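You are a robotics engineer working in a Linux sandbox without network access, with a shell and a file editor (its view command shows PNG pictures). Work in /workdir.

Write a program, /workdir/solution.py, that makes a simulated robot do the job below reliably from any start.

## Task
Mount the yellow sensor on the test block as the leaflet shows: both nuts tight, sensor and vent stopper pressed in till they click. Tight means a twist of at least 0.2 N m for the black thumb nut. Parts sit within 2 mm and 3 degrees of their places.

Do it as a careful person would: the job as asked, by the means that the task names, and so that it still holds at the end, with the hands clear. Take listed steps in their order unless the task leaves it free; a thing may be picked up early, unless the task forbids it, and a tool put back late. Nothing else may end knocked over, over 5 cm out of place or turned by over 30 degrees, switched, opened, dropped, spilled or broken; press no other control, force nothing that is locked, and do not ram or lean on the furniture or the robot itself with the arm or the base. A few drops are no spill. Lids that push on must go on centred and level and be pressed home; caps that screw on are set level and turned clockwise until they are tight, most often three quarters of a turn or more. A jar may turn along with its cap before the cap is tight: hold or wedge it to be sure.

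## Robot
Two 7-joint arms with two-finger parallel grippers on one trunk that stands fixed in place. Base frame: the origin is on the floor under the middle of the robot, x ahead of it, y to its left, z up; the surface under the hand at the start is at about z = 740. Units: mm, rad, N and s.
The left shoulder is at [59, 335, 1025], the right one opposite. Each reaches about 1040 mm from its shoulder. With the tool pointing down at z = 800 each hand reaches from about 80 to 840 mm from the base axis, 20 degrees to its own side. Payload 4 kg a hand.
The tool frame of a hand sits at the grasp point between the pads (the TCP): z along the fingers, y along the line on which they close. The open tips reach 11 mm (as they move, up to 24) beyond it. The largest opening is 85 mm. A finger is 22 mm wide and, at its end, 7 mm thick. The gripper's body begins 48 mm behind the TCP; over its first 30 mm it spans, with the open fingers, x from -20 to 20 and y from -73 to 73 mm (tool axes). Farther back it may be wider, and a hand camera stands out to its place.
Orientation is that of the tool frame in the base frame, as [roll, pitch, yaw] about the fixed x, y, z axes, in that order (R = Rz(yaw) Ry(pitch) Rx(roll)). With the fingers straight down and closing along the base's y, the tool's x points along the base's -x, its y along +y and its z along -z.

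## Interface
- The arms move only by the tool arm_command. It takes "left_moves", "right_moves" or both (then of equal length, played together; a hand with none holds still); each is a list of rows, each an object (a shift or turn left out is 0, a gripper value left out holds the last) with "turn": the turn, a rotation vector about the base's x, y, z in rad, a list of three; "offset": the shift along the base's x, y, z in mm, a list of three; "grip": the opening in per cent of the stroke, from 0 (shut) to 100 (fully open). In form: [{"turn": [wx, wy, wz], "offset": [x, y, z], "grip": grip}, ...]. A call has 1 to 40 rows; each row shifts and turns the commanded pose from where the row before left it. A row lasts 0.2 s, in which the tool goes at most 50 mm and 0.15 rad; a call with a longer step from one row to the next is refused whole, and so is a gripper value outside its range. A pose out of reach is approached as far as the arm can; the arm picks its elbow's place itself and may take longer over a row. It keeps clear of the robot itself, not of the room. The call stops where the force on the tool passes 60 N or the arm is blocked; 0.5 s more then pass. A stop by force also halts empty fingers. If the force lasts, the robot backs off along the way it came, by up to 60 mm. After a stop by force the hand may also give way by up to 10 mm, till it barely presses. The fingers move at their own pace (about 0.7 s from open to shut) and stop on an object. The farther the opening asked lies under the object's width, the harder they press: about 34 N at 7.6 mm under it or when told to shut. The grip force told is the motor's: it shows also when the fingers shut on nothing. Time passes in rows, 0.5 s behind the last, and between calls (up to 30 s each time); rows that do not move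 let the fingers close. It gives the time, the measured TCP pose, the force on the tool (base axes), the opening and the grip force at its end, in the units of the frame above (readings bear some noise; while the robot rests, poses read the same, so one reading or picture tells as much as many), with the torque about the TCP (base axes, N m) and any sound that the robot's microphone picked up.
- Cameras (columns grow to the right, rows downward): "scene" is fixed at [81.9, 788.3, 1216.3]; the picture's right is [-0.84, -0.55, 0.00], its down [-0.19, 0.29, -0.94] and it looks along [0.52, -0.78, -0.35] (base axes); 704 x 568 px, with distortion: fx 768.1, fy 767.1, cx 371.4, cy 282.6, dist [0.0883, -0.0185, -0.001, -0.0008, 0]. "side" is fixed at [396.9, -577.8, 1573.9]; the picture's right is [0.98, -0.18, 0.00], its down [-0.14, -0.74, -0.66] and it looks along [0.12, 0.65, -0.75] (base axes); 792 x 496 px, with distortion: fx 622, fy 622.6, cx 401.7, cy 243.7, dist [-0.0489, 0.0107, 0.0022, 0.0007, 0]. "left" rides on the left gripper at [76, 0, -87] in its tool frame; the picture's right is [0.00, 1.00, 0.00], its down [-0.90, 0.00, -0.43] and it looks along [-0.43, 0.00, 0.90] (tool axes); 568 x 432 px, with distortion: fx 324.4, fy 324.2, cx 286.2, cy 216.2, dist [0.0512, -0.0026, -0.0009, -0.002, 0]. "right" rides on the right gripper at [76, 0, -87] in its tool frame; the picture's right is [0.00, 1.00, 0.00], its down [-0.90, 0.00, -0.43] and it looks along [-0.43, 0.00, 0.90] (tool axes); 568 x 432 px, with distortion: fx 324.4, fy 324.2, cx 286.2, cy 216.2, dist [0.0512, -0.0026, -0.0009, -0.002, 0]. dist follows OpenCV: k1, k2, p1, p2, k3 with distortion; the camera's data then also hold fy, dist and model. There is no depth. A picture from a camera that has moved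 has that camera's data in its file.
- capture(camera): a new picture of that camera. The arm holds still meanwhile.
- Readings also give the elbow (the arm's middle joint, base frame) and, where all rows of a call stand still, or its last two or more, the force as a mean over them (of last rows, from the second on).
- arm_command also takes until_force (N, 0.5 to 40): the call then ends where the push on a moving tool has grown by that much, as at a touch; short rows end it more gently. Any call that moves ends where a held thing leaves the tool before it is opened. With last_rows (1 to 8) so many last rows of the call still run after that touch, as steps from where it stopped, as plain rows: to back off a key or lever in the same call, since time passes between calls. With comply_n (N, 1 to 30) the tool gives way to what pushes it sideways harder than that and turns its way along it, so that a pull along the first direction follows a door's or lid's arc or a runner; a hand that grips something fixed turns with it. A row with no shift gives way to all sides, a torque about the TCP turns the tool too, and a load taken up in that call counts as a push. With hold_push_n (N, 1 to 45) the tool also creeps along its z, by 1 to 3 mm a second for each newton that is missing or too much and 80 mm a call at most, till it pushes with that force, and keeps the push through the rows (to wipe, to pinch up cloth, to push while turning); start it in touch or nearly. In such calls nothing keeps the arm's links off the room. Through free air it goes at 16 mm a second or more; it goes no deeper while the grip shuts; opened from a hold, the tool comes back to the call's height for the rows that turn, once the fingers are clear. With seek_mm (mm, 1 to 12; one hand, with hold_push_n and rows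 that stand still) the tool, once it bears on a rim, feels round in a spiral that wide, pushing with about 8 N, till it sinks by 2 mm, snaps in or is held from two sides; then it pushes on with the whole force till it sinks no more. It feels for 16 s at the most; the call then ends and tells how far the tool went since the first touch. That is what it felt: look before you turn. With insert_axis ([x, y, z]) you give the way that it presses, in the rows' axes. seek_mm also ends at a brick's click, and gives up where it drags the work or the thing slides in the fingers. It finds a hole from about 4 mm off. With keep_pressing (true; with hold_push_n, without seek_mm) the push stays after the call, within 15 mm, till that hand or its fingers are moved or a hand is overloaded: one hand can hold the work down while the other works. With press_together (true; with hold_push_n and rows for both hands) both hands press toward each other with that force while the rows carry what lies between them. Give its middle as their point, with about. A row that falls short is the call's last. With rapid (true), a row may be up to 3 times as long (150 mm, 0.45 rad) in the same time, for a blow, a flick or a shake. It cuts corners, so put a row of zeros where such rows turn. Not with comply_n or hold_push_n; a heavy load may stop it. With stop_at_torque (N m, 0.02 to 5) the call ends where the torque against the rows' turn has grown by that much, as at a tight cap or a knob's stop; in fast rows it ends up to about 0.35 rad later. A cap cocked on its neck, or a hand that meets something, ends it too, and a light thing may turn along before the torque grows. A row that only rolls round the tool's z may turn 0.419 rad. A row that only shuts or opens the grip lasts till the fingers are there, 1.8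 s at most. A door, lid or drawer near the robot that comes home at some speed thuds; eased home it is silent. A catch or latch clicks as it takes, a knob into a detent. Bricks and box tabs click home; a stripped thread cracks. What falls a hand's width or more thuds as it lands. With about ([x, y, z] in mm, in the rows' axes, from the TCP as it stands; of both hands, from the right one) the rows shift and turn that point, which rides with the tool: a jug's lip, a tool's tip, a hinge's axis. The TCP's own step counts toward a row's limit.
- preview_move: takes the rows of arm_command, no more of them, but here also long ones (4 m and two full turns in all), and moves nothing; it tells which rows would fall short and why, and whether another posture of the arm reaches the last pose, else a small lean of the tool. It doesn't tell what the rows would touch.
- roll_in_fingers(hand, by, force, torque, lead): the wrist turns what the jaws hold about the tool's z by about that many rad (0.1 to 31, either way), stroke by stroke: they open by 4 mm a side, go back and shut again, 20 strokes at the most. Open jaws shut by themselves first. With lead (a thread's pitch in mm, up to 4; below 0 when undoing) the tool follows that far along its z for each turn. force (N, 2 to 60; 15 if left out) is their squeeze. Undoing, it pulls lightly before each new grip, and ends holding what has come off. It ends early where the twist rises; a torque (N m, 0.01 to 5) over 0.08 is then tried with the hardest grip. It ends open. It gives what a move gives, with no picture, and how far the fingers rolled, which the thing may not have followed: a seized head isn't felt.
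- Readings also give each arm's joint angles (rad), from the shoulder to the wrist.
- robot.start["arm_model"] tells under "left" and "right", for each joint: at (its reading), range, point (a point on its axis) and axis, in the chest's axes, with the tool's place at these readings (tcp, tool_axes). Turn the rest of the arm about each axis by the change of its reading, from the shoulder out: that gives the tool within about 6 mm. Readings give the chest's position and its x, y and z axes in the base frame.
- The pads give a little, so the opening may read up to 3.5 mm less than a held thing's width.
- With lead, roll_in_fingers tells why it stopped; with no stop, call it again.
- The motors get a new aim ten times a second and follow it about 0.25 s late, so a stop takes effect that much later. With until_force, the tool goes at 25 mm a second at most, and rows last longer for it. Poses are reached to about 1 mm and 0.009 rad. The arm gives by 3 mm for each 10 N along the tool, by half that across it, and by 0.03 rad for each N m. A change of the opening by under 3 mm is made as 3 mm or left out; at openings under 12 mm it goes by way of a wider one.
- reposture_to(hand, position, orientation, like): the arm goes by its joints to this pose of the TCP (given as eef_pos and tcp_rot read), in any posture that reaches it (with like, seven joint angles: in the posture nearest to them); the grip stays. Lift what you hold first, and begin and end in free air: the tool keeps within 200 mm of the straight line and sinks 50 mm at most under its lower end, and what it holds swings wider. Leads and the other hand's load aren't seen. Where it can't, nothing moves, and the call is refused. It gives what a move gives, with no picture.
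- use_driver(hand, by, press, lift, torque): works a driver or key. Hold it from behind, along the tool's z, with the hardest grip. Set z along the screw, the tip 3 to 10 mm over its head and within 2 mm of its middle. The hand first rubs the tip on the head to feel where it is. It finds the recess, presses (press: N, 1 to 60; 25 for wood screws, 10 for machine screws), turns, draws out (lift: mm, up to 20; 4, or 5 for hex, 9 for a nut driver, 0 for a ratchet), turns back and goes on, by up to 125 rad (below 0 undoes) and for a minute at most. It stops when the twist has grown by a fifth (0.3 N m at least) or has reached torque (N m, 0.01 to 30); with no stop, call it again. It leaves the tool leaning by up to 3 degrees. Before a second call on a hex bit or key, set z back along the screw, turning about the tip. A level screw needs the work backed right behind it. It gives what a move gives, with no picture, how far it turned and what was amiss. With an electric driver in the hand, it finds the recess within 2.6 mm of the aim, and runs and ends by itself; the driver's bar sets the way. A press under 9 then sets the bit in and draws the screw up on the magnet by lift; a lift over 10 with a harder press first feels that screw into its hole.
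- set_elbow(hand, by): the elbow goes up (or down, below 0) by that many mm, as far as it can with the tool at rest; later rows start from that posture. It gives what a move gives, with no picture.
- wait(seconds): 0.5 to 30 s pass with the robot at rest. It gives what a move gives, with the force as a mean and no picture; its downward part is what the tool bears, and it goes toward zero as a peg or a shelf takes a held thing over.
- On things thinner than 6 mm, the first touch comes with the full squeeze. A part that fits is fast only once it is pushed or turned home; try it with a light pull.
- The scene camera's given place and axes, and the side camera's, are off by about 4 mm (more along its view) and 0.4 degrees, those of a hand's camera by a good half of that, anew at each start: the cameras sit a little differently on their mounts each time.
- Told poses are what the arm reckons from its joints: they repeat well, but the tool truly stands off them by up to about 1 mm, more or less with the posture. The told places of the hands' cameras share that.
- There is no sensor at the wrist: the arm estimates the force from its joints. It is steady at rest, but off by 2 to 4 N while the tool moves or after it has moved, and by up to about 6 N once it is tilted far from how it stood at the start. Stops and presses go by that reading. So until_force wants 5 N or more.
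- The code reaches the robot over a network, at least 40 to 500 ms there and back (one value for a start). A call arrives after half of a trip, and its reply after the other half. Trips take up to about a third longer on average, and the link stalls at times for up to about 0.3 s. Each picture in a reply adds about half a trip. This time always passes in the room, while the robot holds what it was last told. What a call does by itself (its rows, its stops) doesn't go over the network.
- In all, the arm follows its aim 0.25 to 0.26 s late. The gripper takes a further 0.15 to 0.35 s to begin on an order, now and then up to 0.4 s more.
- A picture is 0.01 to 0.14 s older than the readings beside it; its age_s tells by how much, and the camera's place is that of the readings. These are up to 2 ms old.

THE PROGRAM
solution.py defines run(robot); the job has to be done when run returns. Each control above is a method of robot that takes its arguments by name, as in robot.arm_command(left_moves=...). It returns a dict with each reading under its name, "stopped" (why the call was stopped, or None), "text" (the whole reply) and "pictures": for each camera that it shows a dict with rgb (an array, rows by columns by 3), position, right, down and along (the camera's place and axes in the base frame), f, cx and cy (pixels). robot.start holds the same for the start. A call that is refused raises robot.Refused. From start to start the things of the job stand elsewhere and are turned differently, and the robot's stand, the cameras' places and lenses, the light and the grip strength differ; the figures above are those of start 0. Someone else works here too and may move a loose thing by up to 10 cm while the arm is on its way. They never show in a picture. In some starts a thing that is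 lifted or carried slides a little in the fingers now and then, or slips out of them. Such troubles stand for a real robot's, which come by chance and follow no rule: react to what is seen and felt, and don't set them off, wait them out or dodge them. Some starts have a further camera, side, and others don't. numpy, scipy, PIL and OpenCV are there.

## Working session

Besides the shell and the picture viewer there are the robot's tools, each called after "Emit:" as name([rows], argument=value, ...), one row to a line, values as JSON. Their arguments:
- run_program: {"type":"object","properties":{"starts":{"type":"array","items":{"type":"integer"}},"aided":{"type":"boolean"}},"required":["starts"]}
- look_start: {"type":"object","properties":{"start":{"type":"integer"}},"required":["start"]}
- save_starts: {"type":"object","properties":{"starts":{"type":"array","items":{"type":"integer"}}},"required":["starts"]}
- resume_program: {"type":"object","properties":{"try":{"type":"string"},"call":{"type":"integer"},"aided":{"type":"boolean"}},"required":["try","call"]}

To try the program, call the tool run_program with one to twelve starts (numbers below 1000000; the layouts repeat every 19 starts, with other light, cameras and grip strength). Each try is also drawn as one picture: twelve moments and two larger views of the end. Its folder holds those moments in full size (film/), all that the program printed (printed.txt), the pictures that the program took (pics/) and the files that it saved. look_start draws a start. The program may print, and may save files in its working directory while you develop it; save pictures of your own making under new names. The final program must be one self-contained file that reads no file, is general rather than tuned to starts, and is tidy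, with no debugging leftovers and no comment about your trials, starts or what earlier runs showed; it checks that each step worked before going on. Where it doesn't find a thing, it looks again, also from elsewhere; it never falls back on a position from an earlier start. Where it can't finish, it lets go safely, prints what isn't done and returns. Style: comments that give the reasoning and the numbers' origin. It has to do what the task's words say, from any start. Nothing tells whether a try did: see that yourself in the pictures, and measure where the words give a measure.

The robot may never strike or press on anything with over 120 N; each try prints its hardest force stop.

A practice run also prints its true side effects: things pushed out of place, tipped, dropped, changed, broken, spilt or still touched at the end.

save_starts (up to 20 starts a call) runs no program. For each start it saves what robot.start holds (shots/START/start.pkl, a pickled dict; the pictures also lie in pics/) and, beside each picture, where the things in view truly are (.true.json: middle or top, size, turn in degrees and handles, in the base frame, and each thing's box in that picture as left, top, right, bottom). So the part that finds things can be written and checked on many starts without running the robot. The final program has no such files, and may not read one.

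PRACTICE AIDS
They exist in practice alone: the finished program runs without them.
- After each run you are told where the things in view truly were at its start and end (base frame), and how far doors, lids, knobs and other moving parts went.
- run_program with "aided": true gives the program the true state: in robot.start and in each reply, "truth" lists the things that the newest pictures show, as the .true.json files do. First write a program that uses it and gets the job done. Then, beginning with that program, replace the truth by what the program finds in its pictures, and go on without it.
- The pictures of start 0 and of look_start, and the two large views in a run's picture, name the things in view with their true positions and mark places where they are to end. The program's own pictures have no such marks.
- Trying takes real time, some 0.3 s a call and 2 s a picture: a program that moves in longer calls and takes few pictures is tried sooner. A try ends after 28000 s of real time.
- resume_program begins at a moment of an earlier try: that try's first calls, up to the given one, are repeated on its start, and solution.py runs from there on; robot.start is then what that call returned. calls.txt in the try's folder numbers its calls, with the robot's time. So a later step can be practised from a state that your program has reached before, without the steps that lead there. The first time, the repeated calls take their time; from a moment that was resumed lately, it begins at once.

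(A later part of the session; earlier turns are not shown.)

```bash
cd /workdir; cat p1_model.py
```

```text
"""Mount the yellow sensor on the test block, in the order of the leaflet.

Centring ring, adapter flange, two claw clamps, two thumb nuts, sensor, vent stopper.
Everything is found in the hand cameras' pictures: colour proposes a thing, then the edges of
its model are fitted to the picture. Units are mm, rad and N; poses are 4 x 4 matrices.
"""
import collections
import contextlib
import functools
import itertools

import cv2
import numpy as np
from scipy.spatial.transform import Rotation

# ---------------------------------------------------------------------------- geometry

TABLE = 740.0                                   # from the robot's description
UP = np.array([0.0, 0.0, 1.0])
DOWN = np.diag([-1.0, 1.0, -1.0])               # tool axes with the fingers straight down
inv = np.linalg.inv
norm = np.linalg.norm


def turn(vector):
    return Rotation.from_rotvec(vector).as_matrix()


def turn_of(matrix):
    return Rotation.from_matrix(matrix[:3, :3]).as_rotvec()


def frame(axes=np.eye(3), at=(0, 0, 0)):
    pose = np.eye(4)
    pose[:3, :3], pose[:3, 3] = axes, at
    return pose


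def shifted(pose, by):
    return frame(pose[:3, :3], pose[:3, 3] + by)


def apply(pose, points):
    return np.asarray(points) @ pose[:3, :3].T + pose[:3, 3]


def unit(vectors):
    return vectors / np.maximum(norm(vectors, axis=-1, keepdims=True), 1e-9)


def angle_between(a, b):
    return float(np.arccos(np.clip(unit(a) @ unit(b), -1, 1)))


def wrap(angle):
    return (angle + np.pi) % (2 * np.pi) - np.pi


# A wire is a table of points with a tangent and a radius each. With radius 0 it is a sharp
# edge; otherwise it is the core of a round bar, whose outline depends on the point of view.

def arc(radius, z, centre=(0, 0), span=(0, 2 * np.pi), bar=0.0, count=40):
    a = span[0] + (span[1] - span[0]) * (np.arange(count) + 0.5) / count
    return np.c_[centre[0] + radius * np.cos(a), centre[1] + radius * np.sin(a), 0 * a + z,
                 -np.sin(a), np.cos(a), 0 * a, 0 * a + bar]


def line(a, b, count, bar=0.0):
    a, b = np.array(a, float), np.array(b, float)
    steps = (np.arange(count)[:, None] + 0.5) / count
    return np.c_[a + steps * (b - a), np.tile(unit(b - a), (count, 1)), np.full(count, bar)]


def rod(radius, z0, z1, count, centre=(0, 0)):
    return np.vstack([line((*centre, z0), (*centre, z1), count, s * radius) for s in (1, -1)])


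def rectangle(hx, hy, corner):
    """The straight parts of a rounded rectangle at z = 0, a point every 5 mm."""
    x, y = hx - corner, hy - corner
    return np.vstack([line((s * hx, -y, 0), (s * hx, y, 0), int(y / 2.5)) for s in (1, -1)]
                     + [line((-x, s * hy, 0), (x, s * hy, 0), int(x / 2.5)) for s in (1, -1)])


# A solid is a function that gives the distance of points from it (negative inside).

def outside(a, b):
    """The distance from the corner where a and b, the distances beyond two faces, are both 0."""
    return np.hypot(np.maximum(a, 0), np.maximum(b, 0)) + np.minimum(np.maximum(a, b), 0)


def cylinder(radius, z0, z1, centre=(0, 0)):
    return lambda p: outside(np.hypot(p[..., 0] - centre[0], p[..., 1] - centre[1]) - radius,
                             np.abs(p[..., 2] - (z0 + z1) / 2) - (z1 - z0) / 2)


def cuboid(low, high, corner=0.0):
    """A box whose upright edges are rounded by that radius."""
    def distance(points):
        x, y, z = np.moveaxis(np.abs(points - np.add(low, high) / 2) - np.subtract(high, low) / 2, -1, 0)
        return outside(outside(x + corner, y + corner) - corner, z)
    return distance


def union(*solids):
    return lambda p: np.minimum.reduce([solid(p) for solid in solids])


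def without(solid, hollow):
    return lambda p: np.maximum(solid(p), -hollow(p))


# ---------------------------------------------------------------------------- the things

Way = collections.namedtuple('Way', 'axes handlings')


class Shape:
    """A kind of thing. All sizes were measured by fitting these models to close pictures.

    wires, solid  its edges and its body, in its own frame
    colour        the colour class (see View.classify) of the patch by which it is spotted
    middle        the middle of that patch, which is also the pivot of its pose
    patch, halo   half sizes (or radii from..to) of the patch and of the bare table round it
    ways          how it can rest: its roll and pitch in degrees, and how often it then has to be
                  picked up and put down to get it the first way, in which the parts are laid out
    symmetric     turning it about its z changes nothing
    """

    def __init__(self, name, wires, solid, colour=None, middle=(0, 0, 0), patch=None, halo=None,
                 ways=((0, 0, 0),), symmetric=True):
        self.name, self.wires, self.solid = name, np.vstack(wires), solid
        self.colour, self.middle, self.patch, self.halo = colour, np.array(middle, float), patch, halo
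        self.ways = [Way(turn(np.radians([roll, pitch, 0])), handlings) for roll, pitch, handlings in ways]
        self.symmetric, self.lying = symmetric, ways[0][1] == 90

    def cloud(self):
        """Points just under its surface, 3 mm apart."""
        low, high = self.wires[:, :3].min(0) - 42, self.wires[:, :3].max(0) + 42
        grid = np.mgrid[low[0]:high[0]:3, low[1]:high[1]:3, low[2]:high[2]:3].reshape(3, -1).T
        return grid[np.abs(self.solid(grid) + 1.4) < 1.6]

    def depth(self, up):
        """How far it reaches under its origin when that direction of its own frame is up."""
        bars = np.abs(self.wires[:, 6]) * norm(np.cross(self.wires[:, 3:6], up), axis=1)
        return HEIGHTS.get(self) or (bars - self.wires[:, :3] @ up).max()

    def yaws(self, way, count):
        """So many yaws round the circle, or just one if they all look alike."""
        return np.arange(1 if self.symmetric and abs(way.axes[2, 2]) > 0.99 else count) * 2 * np.pi / count

    def resting(self, xy, yaw, level, way=None):
        """The thing at rest on that level, with its middle over xy."""
        axes = turn(yaw * UP) @ (way or self.ways[0]).axes
        origin = xy[:2] - (axes @ self.middle)[:2]
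        return Thing(self, frame(axes, [*origin, level + self.depth(axes[2])]))


class Thing:
    def __init__(self, shape, pose, support=1.0):
        self.shape, self.pose, self.support = shape, pose, support

    @property
    def middle(self):
        return apply(self.pose, self.shape.middle)

    @property
    def cloud(self):
        return apply(self.pose, self.shape.cloud)

    @property
    def up(self):
        """The direction, in its own frame, that points up."""
        return self.pose[2, :3]

    @property
    def bottom(self):
        return self.pose[2, 3] - self.shape.depth(self.up)

    @property
    def way(self):
        """The way of resting that it comes nearest to."""
        return max(self.shape.ways, key=lambda way: way.axes[2] @ self.up)

    def distance(self, points):
        return self.shape.solid(apply(inv(self.pose), points))

    def near(self, things, gap):
        """Those of the other things that come within about that gap of its middle."""
        return [thing for thing in things if thing is not self and thing.distance(self.middle) < gap]


# The block's frame lies in the middle of its top face, with y from the vent to the port.
PORT, VENT, STUDS = (0, 15), (0, -77), ((0, 57), (0, -27))
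BLOCK = Shape(
    'test block',
    [rectangle(42, 105, 7), arc(21, 0, PORT), arc(5.2, 0, VENT, count=20)]
    + [rod(3, 3, 26, 8, stud) for stud in STUDS]
    + [arc(3, 29.2, stud, count=10) for stud in STUDS],
    union(without(cuboid((-42, -105, -34), (42, 105, 0)),
                  union(cylinder(20.5, -6, 9, PORT), cylinder(4.5, -14, 9, VENT))),
          cuboid((-52, -130, -34), (52, 130, -26)),                                   # foot plate
          cuboid((42, -9, -34), (72, 9, -6)), cuboid((70, -17, -34), (82, 17, 0)),    # pipe, cap
          *[cylinder(3, 0, 29.2, stud) for stud in STUDS]),
    'grey', patch=(38, 100), halo=(75, 155), symmetric=False)
STAND = Shape(
    'sensor stand', [rectangle(25, 55, 1), arc(7, 0, (0, 28), count=20), arc(5, 0, (0, -32), count=16)],
    cuboid((-25, -55, -22), (25, 55, 0)),
    'grey', patch=(21, 51), halo=(40, 70), symmetric=False)
HEIGHTS = {BLOCK: 34.0, STAND: 22.0}            # their wires follow the top face only
# Ring, flange, clamp and nut have their origin at the foot, under the middle of their hole.
RING = Shape(
    'centring ring',
    [arc(22.25, 5, bar=s * 2.85, count=60) for s in (1, -1)]
    + [arc(radius, z) for radius, z in ((17.35, 0), (17.35, 10), (19.9, 0.8), (19.9, 9.2))],
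    union(lambda p: np.hypot(np.hypot(p[..., 0], p[..., 1]) - 22.25, p[..., 2] - 5) - 2.75,
          without(cylinder(19.4, 0.8, 9.2), cylinder(17.8, -9, 19))),
    'grey', (0, 0, 7), (18, 24), (29, 35))
FLANGE = Shape(
    'adapter flange',
    [arc(27.5, 6, count=70), arc(27.5, 0, count=50), arc(20.3, 0),
     arc(11.1, 30, count=30), arc(7.3, 30, count=20), rod(11.6, 13, 28, 6)],
    without(union(cylinder(27.4, 0, 6), cylinder(11.1, 5, 29.8)), cylinder(6.5, 12, 39)),
    'grey', (0, 0, 6), (13, 25), (33, 39),
    ((0, 0, 0), (0, 35, 0.5), (0, 124, 1), (0, 180, 2)))    # let go at 35 degrees, it rights itself
CLAMP = Shape(                                  # x points to its hollow end, which faces the flange
    'claw clamp',
    [wire for z in (0, 18.2) for wire in (line((-11, -10.5, z), (-11, 10.5, z), 12), arc(3.45, z, count=18))]
    + [arc(radius, z, (42.55, 0), (np.pi - half, np.pi + half), count=12)
       for radius, z, half in ((22, 18.2, 0.35), (22, 10.5, 0.35), (28.45, 0, 0.5))]
    + [wire for s in (1, -1) for wire in (
        *[line((-6.5, s * 15, z), (18, s * 15, z), 12) for z in (0, 18.2)],
        *[arc(4.2, z, (-6.8, s * 10.8), (s * np.pi / 2, s * np.pi), count=3) for z in (0, 18.2)],
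        *[arc(4.2, z, (18.7, s * 10.8), (0, s * 1.5), count=4) for z in (10.5, 18.2)],
        rod(4.2, 1, 17, 8, (-6.8, s * 10.8)), rod(4.2, 11.5, 17, 3, (18.7, s * 10.8)),
        line((18.3, s * 15, 1), (18.3, s * 15, 9.5), 5))],
    without(cuboid((-11, -15, 0), (22.9, 15, 18.2), 4.2),
            union(cylinder(22, -9, 29, (42.55, 0)), cylinder(28.45, -9, 10.5, (42.55, 0)))),
    'red', (5, 0, 12), (0, 12), (28, 34),
    ((0, 0, 0), (0, -90, 1), (0, 65, 1), (0, 180, 2), (90, 0, 2), (-90, 0, 2)), symmetric=False)
NUT = Shape(
    'thumb nut',
    [arc(12.6, 15.9), arc(3.3, 15.9, count=16), arc(12.6, 5.1, count=32), rod(13.1, 6, 15, 5),
     arc(6.9, 0, count=24), arc(3.7, 0, count=14), rod(6.9, 1, 4, 2)],
    union(cylinder(12.5, 5.3, 15.8), cylinder(6.8, 0, 6)),
    'grey', (0, 0, 12), (0, 10), (19, 25), ((0, 0, 0), (0, 42, 1), (0, 90, 1), (0, 180, 2)))
# Sensor and stopper have their origin at the shoulder; the stem points along -z.
SENSOR = Shape(
    'yellow sensor',
    [rod(16.05, 2, 53, 18), arc(15.9, 0), arc(16.2, 15.85), arc(16.2, 42.05), arc(15.2, 55.55),
     rod(6, -12, -1, 6), arc(5, -16, count=14), rod(6.3, 57, 63, 3), arc(6.3, 63.8, count=14)],
    union(cylinder(15.9, 0, 54.6), cylinder(5, -16, 0), cylinder(6.3, 0, 63.7)),
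    'yellow', (0, 0, 29), (0, 10), (26, 44), ((0, 90, 0),))
STOPPER = Shape(
    'vent stopper',
    [rod(9, 1, 13, 10), arc(9, 0, count=30), arc(8, 15.9, count=30), rod(3.95, -9, -1, 7),
     arc(3, -12.1, count=14)],
    union(cylinder(8.9, 0, 14.7), cylinder(3.2, -11.8, 0)),
    'green', (0, 0, 8), (0, 6), (17, 23), ((0, 90, 0), (0, 180, 1)))

# ---------------------------------------------------------------------------- the gripper

# The hand camera in the tool frame, as the pictures' own data give it.
CAMERA_MOUNT = frame([[0, -0.9028, -0.4301], [1, 0, 0], [0, -0.4301, 0.9028]], [75.7, 0, -87.7])
FULL_OPENING = 85.0


def tip_length(opening):
    """How far the tips reach beyond the TCP before they bear: 10.2 when open (their give of
    about 0.8 taken off), and more as they swing forward on their 57 mm links."""
    return 10.2 + np.sqrt(57.15 ** 2 - (opening / 2 - 5.2) ** 2) - 43.3


def finger_boxes(opening):
    """Pad, its backing and the links of both fingers, as (low, high) corners in the tool frame."""
    y, tip = opening / 2, tip_length(opening)
    boxes = [((-11, y, tip - 38), (11, y + 7, tip)), ((-10, y + 7, tip - 44), (10, y + 14, tip - 6)),
             ((-16, y, tip - 60), (16, y + 34, tip - 41)), ((-20, y, tip - 90), (20, 75, tip - 55))]
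    return boxes + [((x0, -y1, z0), (x1, -y0, z1)) for (x0, y0, z0), (x1, y1, z1) in boxes]


# Palm, camera, the box opposite to it, the wrist's own camera housing, and the wrist.
HAND_BOXES = [((-20, -40, -100), (20, 40, -47)), ((60, -16, -118), (100, 16, -81)),
              ((-56, -20, -122), (-30, 20, -82)), ((30, -50, -175), (82, 50, -135)),
              ((-42, -42, -310), (42, 42, -100))]


def box_points(low, high, spacing):
    """Points on the faces of a box."""
    axes = [np.linspace(a, b, int(np.ceil((b - a) / spacing)) + 1) for a, b in zip(low, high)]
    points = np.stack(np.meshgrid(*axes, indexing='ij'), -1).reshape(-1, 3)
    return points[(np.isclose(points, low) | np.isclose(points, high)).any(1)]


def finger_points(opening):
    return np.vstack([box_points(*box, 7 if k % 4 < 2 else 14)
                      for k, box in enumerate(finger_boxes(opening))])


HAND_POINTS = np.vstack([box_points(*box, 25) for box in HAND_BOXES])
# The edges of the open pads in the hand's own picture (the mean over many camera mounts).
OPEN_PADS = Shape(
    'open pads',
    [line(a * np.array([1, s, 1]), b * np.array([1, s, 1]), count) for s in (1, -1) for a, b, count in (
        ((11, 44.5, 7), (11, 48, 7), 8), ((8, 42.35, 9.8), (-7, 42.35, 9.8), 10),
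        ((-11, 42.65, 7), (-11, 42.65, -20), 12), ((11, 49.15, 5), (11, 49.2, -25), 12),
        ((11, 44.1, 5), (11, 44.1, -25), 12), ((11, 44.6, -27), (11, 48.3, -27), 8))],
    None)
```

```bash
cd /workdir; cat p2_vision.py
```

```text
# ---------------------------------------------------------------------------- pictures

def sample(image, pixels):
    pixels = pixels.astype(np.float32)
    return cv2.remap(image, pixels[..., 0], pixels[..., 1], cv2.INTER_LINEAR)


class View:
    """One picture of a hand camera. Its pose is steadier than the arm's readings (0.15 mm
    against 0.6 mm), so the tool's pose at that moment is taken from it, too."""

    def __init__(self, picture, opening, mount_error):
        self.lens = [picture[key] for key in ('f', 'fy', 'cx', 'cy', 'dist')]
        axes = np.array([picture['right'], picture['down'], picture['along']]).T
        self.told = frame(turn(turn_of(axes)), picture['position'])
        self.tool = self.told @ inv(CAMERA_MOUNT)
        self.camera = self.told @ mount_error
        self.rgb = picture['rgb'].astype(np.float32)
        smooth = cv2.GaussianBlur(self.rgb, (0, 0), 0.7)
        self.slope = [cv2.Sobel(smooth, -1, dx, 1 - dx, scale=1 / 8) for dx in (1, 0)]
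        self.clear = np.zeros(self.rgb.shape[:2], np.uint8)      # where no finger is in the way
        self.clear[4:-4, 4:-4] = 1
        for box in finger_boxes(opening):
            pixels = self.project(apply(self.tool, box_points(*box, 100)))
            hull = cv2.convexHull(np.clip(pixels, -2000, 2000).astype(np.int32))
            cv2.fillConvexPoly(self.clear, hull, 0)
        self.clear = cv2.erode(self.clear, np.ones((7, 7), np.uint8))
        self.colours = self.classify()

    def project(self, points, camera=None):
        fx, fy, cx, cy, (k1, k2, p1, p2, _) = self.lens
        local = apply(inv(self.camera if camera is None else camera), points)
        depth = np.maximum(local[..., 2], 1)
        x, y = local[..., 0] / depth, local[..., 1] / depth
        r2 = np.minimum(x * x + y * y, 2)       # the lens model holds only inside the picture
        gain = 1 + k1 * r2 + k2 * r2 * r2
        xy, xx, yy = np.clip(x * y, -2, 2), np.minimum(x * x, 2), np.minimum(y * y, 2)
        return np.stack([fx * (x * gain + 2 * p1 * xy + p2 * (r2 + 2 * xx)) + cx,
                         fy * (y * gain + p1 * (r2 + 2 * yy) + 2 * p2 * xy) + cy], -1)

    def classify(self):
        """Colour classes from ratios of the channels, which shade and exposure leave alone.

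        Greenness is about 0 on grey things, 0.06 to 0.25 on the table and over 0.33 on the
        stopper; warmth (red over blue, less the camera's cast) is over 1 on red and yellow.
        """
        log = np.log(cv2.GaussianBlur(self.rgb, (0, 0), 1.0) + 4)
        green = log[..., 1] - (log[..., 0] + log[..., 2]) / 2
        warm = log[..., 0] - log[..., 2]
        table = (green > 0.06) & (green < 0.3) & (np.abs(warm) < 0.5)
        if table.any():
            warm = warm - np.median(warm[table])
        return {'table': table, 'grey': (green <= 0.06) & (warm < 0.6),
                'red': (warm > 0.6) & (green < 0), 'yellow': (warm > 0.6) & (green > 0.1),
                'green': (green >= 0.3) & (warm < 0.4)}

    def shows(self, points):
        return sample(self.clear, self.project(points).reshape(1, -1, 2))[0] > 0

    def cover(self, things):
        """The pixels that these things take up."""
        covered = np.zeros(self.clear.shape, np.uint8)
        for thing in things:
            columns, rows = np.round(self.project(thing.cloud)).astype(int).T
            inside = (columns >= 0) & (columns < covered.shape[1]) & (rows >= 0) & (rows < covered.shape[0])
            dots = np.zeros_like(covered)
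            dots[rows[inside], columns[inside]] = 1
            size = 2 * int(3 * self.lens[0] / norm(thing.middle - self.camera[:3, 3]) + 1) + 1
            covered |= cv2.dilate(dots, np.ones((size, size), np.uint8))
        return covered > 0

    def outline(self, wires, pose, camera=None):
        """The places and tangents, in the base frame, of the edges that these wires show."""
        points, tangents = apply(pose, wires[:, :3]), wires[:, 3:6] @ pose[:3, :3].T
        eye = (self.camera if camera is None else camera)[:3, 3]
        return points + wires[:, 6:] * unit(np.cross(tangents, eye - points)), tangents

    def visible_wires(self, thing, others=()):
        """The thing's wires that neither it, the other things nor the fingers hide."""
        wires = thing.shape.wires
        if thing.shape.solid is None:
            return wires
        points, _ = self.outline(wires, thing.pose)
        steps = np.r_[np.arange(1, 15, 1.0), np.arange(15, 90, 2.5)][:, None]
        rays = points[:, None] + unit(self.camera[:3, 3] - points)[:, None] * steps
        seen = self.shows(points) & (thing.distance(rays).min(1) > -0.25)
        for other in others:
            seen &= other.distance(rays).min(1) > 1
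        return wires[seen]

    def normals(self, wires, pose):
        points, tangents = self.outline(wires, pose)
        pixels = self.project(points)
        along = unit(self.project(points + 0.1 * tangents) - pixels)
        return pixels, along, along[:, ::-1] * [-1, 1]

    def edges(self):
        """For 8 directions, how much like an edge (0 to 255) it looks within a pixel of each place."""
        slopes = [norm(self.slope[0] * np.float32(np.cos(a)) + self.slope[1] * np.float32(np.sin(a)), axis=2)
                  for a in np.arange(8) * np.pi / 8]
        return np.array([cv2.dilate((255 * slope / (slope + 8)).astype(np.uint8), None) for slope in slopes])

    def evidence(self, thing, spans, shares, others):
        """What `edges` says of each visible wire point (rows), shifted by shares of spans (columns)."""
        wires = self.visible_wires(thing, others)
        points, _ = self.outline(wires, thing.pose)
        pixels, _, normal = self.normals(wires, thing.pose)
        rates = np.stack([self.project(points + span / 2) - self.project(points - span / 2) for span in spans], -1)
        places = ((pixels[..., None] + 0.5).astype(np.float32) + rates.astype(np.float32) @ shares.T).astype(np.int32)
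        direction = np.round(np.arctan2(normal[:, 1:], normal[:, :1]) * 8 / np.pi).astype(np.int32) % 8
        _, height, width = self.edges.shape
        return self.edges.take((direction * height + places[:, 1].clip(0, height - 1)) * width
                               + places[:, 0].clip(0, width - 1))

    def find_edges(self, wires, pose, reach):
        """For each wire point the nearest strong edge across it: place, normal and weight."""
        pixels, along, normal = self.normals(wires, pose)
        offsets = np.arange(-reach, reach + 0.01, 0.25)
        across = pixels[:, None] + normal[:, None] * offsets[:, None]
        slope = sum(sample(self.slope[axis], across + k * along[:, None]) * normal[:, None, axis:axis + 1]
                    for axis in (0, 1) for k in (-1, 0, 1))
        slope = cv2.GaussianBlur(norm(slope, axis=2) / 5.2, (7, 1), 1.5)
        peaks = np.zeros(slope.shape)
        peaks[:, 1:-1] = (slope[:, 1:-1] >= slope[:, :-2]) & (slope[:, 1:-1] > slope[:, 2:])
        merit = peaks * slope * np.exp(-0.5 * (offsets / (0.6 * reach)) ** 2)
        best = np.clip(merit.argmax(1), 1, len(offsets) - 2)
        a, b, c = (slope[np.arange(len(best)), best + k] for k in (-1, 0, 1))
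        offset = offsets[best] + 0.25 * np.clip(0.5 * (a - c) / np.minimum(a - 2 * b + c, -1e-6), -1, 1)
        strength = b * (merit.max(1) > 0)       # grain alone gives about 0.5
        return pixels + normal * offset[:, None], normal, strength ** 2 / (strength ** 2 + 2.0 ** 2)


# ---------------------------------------------------------------------------- fitting

def solve(scene, spread, reaches):
    """Fit unknowns so that model edges fall on picture edges (robust Gauss-Newton).

    scene(x) lists (view, camera pose, thing, things that may hide it); spread is how far each
    unknown may be from 0; reaches are the search widths of the rounds, in pixels.
    Returns x and the support: the share of the visible edges that the pictures confirm.
    """
    spread = np.array(spread, float)
    z = np.zeros(len(spread))
    for reach in reaches:
        found = []
        for k, (view, camera, thing, others) in enumerate(scene(z * spread)):
            view.camera = camera
            wires = view.visible_wires(thing, others)
            if len(wires) >= 8:
                found.append((k, wires, *view.find_edges(wires, thing.pose, reach)))
        if not found:
            return z * spread, 0.0

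        def misses(trial):
            rows, gaps = scene(trial * spread), []
            for k, wires, pixels, normal, _ in found:
                view, camera, thing, _ = rows[k]
                points, _ = view.outline(wires, thing.pose, camera)
                gaps.append(((view.project(points, camera) - pixels) * normal).sum(1))
            return np.concatenate(gaps)

        trust = np.concatenate([row[4] for row in found])
        miss = misses(z)
        slopes = np.array([(misses(z + 1e-3 * e) - miss) / 1e-3 for e in np.eye(len(z))]).T
        step = np.zeros(len(z))
        for _ in range(8):
            weight = trust / (1 + ((miss + slopes @ step) / max(0.5, reach / 5)) ** 2)
            step = -np.linalg.solve(slopes.T @ (slopes * weight[:, None]) + np.eye(len(z)),
                                    slopes.T @ (weight * miss) + z)
        z = z + step
    return z * spread, float(np.mean(trust * np.exp(-0.5 * (misses(z) / 0.8) ** 2)))


def nudged(thing, x, axes=np.eye(3)):
    """The thing shifted by x[:3] and turned about its middle by x[3:], along the given axes."""
    rotation = turn(axes @ x[3:6]) @ thing.pose[:3, :3]
    return Thing(thing.shape, frame(rotation, thing.middle + axes @ x[:3] - rotation @ thing.shape.middle))


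def fit(views, thing, spread, axes=np.eye(3), others=(), reaches=(4, 3, 2, 2)):
    x, support = solve(lambda x: [(view, view.camera, nudged(thing, x, axes), others) for view in views],
                       spread, reaches)
    return Thing(thing.shape, nudged(thing, x, axes).pose, support)


def best_of(things):
    return max(things, key=lambda thing: thing.support)


def sweep(views, guesses, spans, others=()):
    """Slide each guess to and fro by the spans (vectors), in steps of two pixels, to where it
    matches best. Returns them with the best first."""
    middle = guesses[0].middle
    moves = [max(norm(view.project(middle + span) - view.project(middle)) for view in views) for span in spans]
    shares = np.array(list(itertools.product(*[np.linspace(-1, 1, 2 * int(min(move, 40) / 2) + 3) for move in moves])),
                      np.float32)
    ranked = []
    for guess in guesses:
        evidence = np.vstack([view.evidence(guess, spans, shares, others) for view in views])
        merit = evidence.sum(0) / (255 * (len(evidence) + 10))  # a few points alone prove little
        ranked.append(Thing(guess.shape, shifted(guess.pose, shares[merit.argmax()] @ spans), merit.max()))
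    return sorted(ranked, key=lambda thing: -thing.support)


# ---------------------------------------------------------------------------- finding things

# The stretch of bench that the arms can work on, as a map with 2 mm cells.
CELL = 2.0
MAP = np.stack(np.meshgrid(np.arange(260, 1040, CELL), np.arange(-620, 620, CELL), indexing='ij'), -1)
# True things get a support of 0.6 to 0.95; a model laid on something else stays under 0.5.
SURE = 0.55


def map_at(height):
    return np.dstack([MAP, np.broadcast_to(height, MAP.shape[:2])])


def from_above(view, masks, height):
    """Masks of the picture drawn onto the map at that height (one for all cells, or one for each)."""
    pixels = view.project(map_at(height))
    return [sample(mask.astype(np.float32), pixels) for mask in masks]


def stencils(shape, yaw):
    """Weights that average over the shape's patch and over its halo."""
    half = int((np.hypot(*shape.halo) if shape in HEIGHTS else shape.halo[1]) / CELL)
    x, y = np.mgrid[-half:half + 1, -half:half + 1] * CELL
    if shape in HEIGHTS:
        u, v = np.abs(x * np.cos(yaw) + y * np.sin(yaw)), np.abs(y * np.cos(yaw) - x * np.sin(yaw))
        masks = [(u < shape.patch[0]) & (v < shape.patch[1]),
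                 np.abs(np.maximum(u - shape.halo[0], v - shape.halo[1]) + 4) < 4]
    else:
        masks = [(np.hypot(x, y) >= low) & (np.hypot(x, y) <= high) for low, high in (shape.patch, shape.halo)]
    return [(mask / mask.sum()).astype(np.float32) for mask in masks]


def spot(view, shape, table, known):
    """Places (x, y, yaw) where the shape's colour lies with bare table round it, best first."""
    open_to_view = (view.clear > 0) & ~view.cover(known)
    colour, bare, shown = from_above(
        view, (view.colours[shape.colour] & open_to_view, view.colours['table'] & open_to_view, open_to_view),
        shape.resting(np.zeros(2), 0, table).middle[2])
    yaws = np.arange(0, np.pi, np.pi / 16) if shape in HEIGHTS else [0.0]
    merits = []
    for yaw in yaws:
        patch, halo = stencils(shape, yaw)
        filled, patch_shown, free, halo_shown = (
            cv2.filter2D(image, -1, kernel, borderType=cv2.BORDER_CONSTANT)
            for image, kernel in ((colour, patch), (shown, patch), (bare, halo), (shown, halo)))
        filled, free = filled / np.maximum(patch_shown, 0.8), free / np.maximum(halo_shown, 0.45)
        merits.append(np.where((filled > 0.55) & (free > 0.55), filled + free, 0))
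    merit, places = np.max(merits, 0), []
    while merit.max() > 0 and len(places) < (2 if shape in HEIGHTS else 5):
        cell = np.unravel_index(merit.argmax(), merit.shape)
        gap = norm(MAP - MAP[cell], axis=-1)
        places.append((*MAP[(merit > merit[cell] - 0.02) & (gap < 15)].mean(0),
                       yaws[np.argmax([m[cell] for m in merits])]))
        merit[gap < max(shape.patch[1], 22)] = 0
    return places


def settle(view, guesses, span, others):
    """The best fit near any of the guesses, which keep their height and tilt. Most things look
    much the same end for end, so the best one is tried that way round, too."""
    def refined(guesses, span):
        return [fit([view], guess, [5, 5, 0.1, 0.001, 0.001, 0.2], others=others)
                for guess in sweep([view], guesses, span * np.eye(3)[:2])[:3]]

    best = best_of(refined(guesses, span))
    if best.support > 0.3 and len(best.shape.yaws(best.way, 2)) > 1:
        best = best_of([best] + refined([nudged(best, np.r_[0, 0, 0, np.pi * UP])], 3))
    return best


def detect(view, shape, table, known):
    """All things of that shape that are laid out on the table in this picture, apart from known ones."""
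    found = []
    for *place, yaw in spot(view, shape, table, known):
        yaws = yaw + np.radians(np.arange(-9, 10, 3)) if shape in HEIGHTS else shape.yaws(shape.ways[0], 36)
        guesses = [shape.resting(np.array(place), a, table) for a in yaws]
        if shape is BLOCK:                      # its foot plate is grey, too, and longer
            guesses = [Thing(shape, guess.pose @ frame(turn(end * UP), (0, along, 0)))
                       for guess in guesses for along in (0, 28, -28) for end in (0, np.pi)]
        if guesses[0].near(known + found, 6):
            continue
        best = settle(view, guesses, 14 if shape in HEIGHTS else 7, guesses[0].near(known + found, 60))
        if best.support > SURE and not best.near(known + found, 6):
            found.append(best)
    return found


def steadied(thing):
    """The thing set exactly in its way of resting, if it is within 6 degrees of that.
    A round one is first spun about its axis till its y is level, as in all its ways."""
    if thing.shape.symmetric:
        thing = nudged(thing, [0, 0, 0, 0, 0, np.arctan2(-thing.up[1], -thing.up[0])], thing.pose[:3, :3])
    upward = thing.pose[:3, :3] @ thing.way.axes[2]
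    return nudged(thing, np.r_[0, 0, 0, np.cross(upward, UP)]) if angle_between(upward, UP) < 0.1 else thing


def recognise(views, shape, point, table, things):
    """A thing that lies anyhow within 15 mm of the point, from two close pictures, or None.

    It may rest in one of its ways or lean on something. The best guesses near each way are
    improved by trial, lest a look-alike (the thing upside down, say) crowd out the true pose.
    """
    chance = np.random.default_rng(0)
    turns = [turn(yaw * UP) @ way.axes for way in shape.ways for yaw in shape.yaws(way, 24)]
    turns += list(Rotation.from_quat(chance.normal(size=(80 if shape.symmetric else 240, 4))).as_matrix())
    ranked = sweep(views, [steadied(Thing(shape, frame(axes, point - axes @ shape.middle))) for axes in turns],
                   15 * np.eye(3))

    def refined(guesses):
        return [fit(views, guess, [2, 2, 2, 0.1, 0.1, 0.1], others=things) for guess in guesses]

    fits = []
    for way in shape.ways:
        pool = [guess for guess in ranked if guess.way is way][:4]
        for scatter in (0.25, 0.15, 0.08):
            turned = [nudged(guess, np.r_[0, 0, 0, chance.normal(0, scatter, 3)]) for guess in pool for _ in range(6)]
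            pool = sweep(views, pool + turned, 4 * np.eye(3), things)[:4]
        best = best_of(refined(pool + [guess for guess in ranked if guess.up @ way.axes[2] > 0.999][:2]))
        fits += [best] + refined([nudged(best, [0, 0, z, 0, 0, 0]) for z in (-4, -2, 2, 4)])
    fits = [thing for thing in fits if thing.support > 0.5 and thing.bottom > table - 2.5
            and all(np.mean(other.distance(thing.cloud) < -1) < 0.03 for other in things)]
    if not fits:
        return None
    # The pose that explains the most edges wins; a wrong one gets a support of about 0.4 for nothing.
    best = max(fits, key=lambda thing: (thing.support - 0.4) * sum(len(view.visible_wires(thing, things)) for view in views))
    return Thing(shape, steadied(best).pose, best.support)


def changes(view, before, shape, block, known):
    """Points at which the shape's colour has turned up, other than on known things, since an
    earlier picture from the same pose. The arm repeats a pose to within two pixels."""
    new, old = (np.log(cv2.GaussianBlur(picture.rgb, (0, 0), 1.0) + 4) for picture in (view, before))
    new -= np.median(new - old)
    near = np.ones((5, 5), np.uint8)
    differs = np.maximum(new - cv2.dilate(old, near), cv2.erode(old, near) - new).max(2) > 0.15
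    alike = [thing for thing in known if thing.shape is shape or (shape.colour == 'grey' and thing.shape is not CLAMP)]
    fresh = (differs | before.colours['table']) & view.colours[shape.colour] & (view.clear > 0) & ~view.cover(alike)
    # A part's middle is about 10 over the table; on the block it may also lie on other parts.
    heights = np.where(block.distance(map_at(block.middle[2] - 16)) < 0, block.middle[2] + 16, block.bottom + 10)
    patches = cv2.morphologyEx((from_above(view, [fresh], heights)[0] > 0.5).astype(np.uint8),
                               cv2.MORPH_CLOSE, np.ones((3, 3), np.uint8))
    count, labels = cv2.connectedComponents(patches)
    # The smallest part, the stopper, shows about 200 mm2 of its colour.
    return [map_at(heights)[labels == k].mean(0) for k in range(1, count) if (labels == k).sum() * CELL ** 2 > 80]
```

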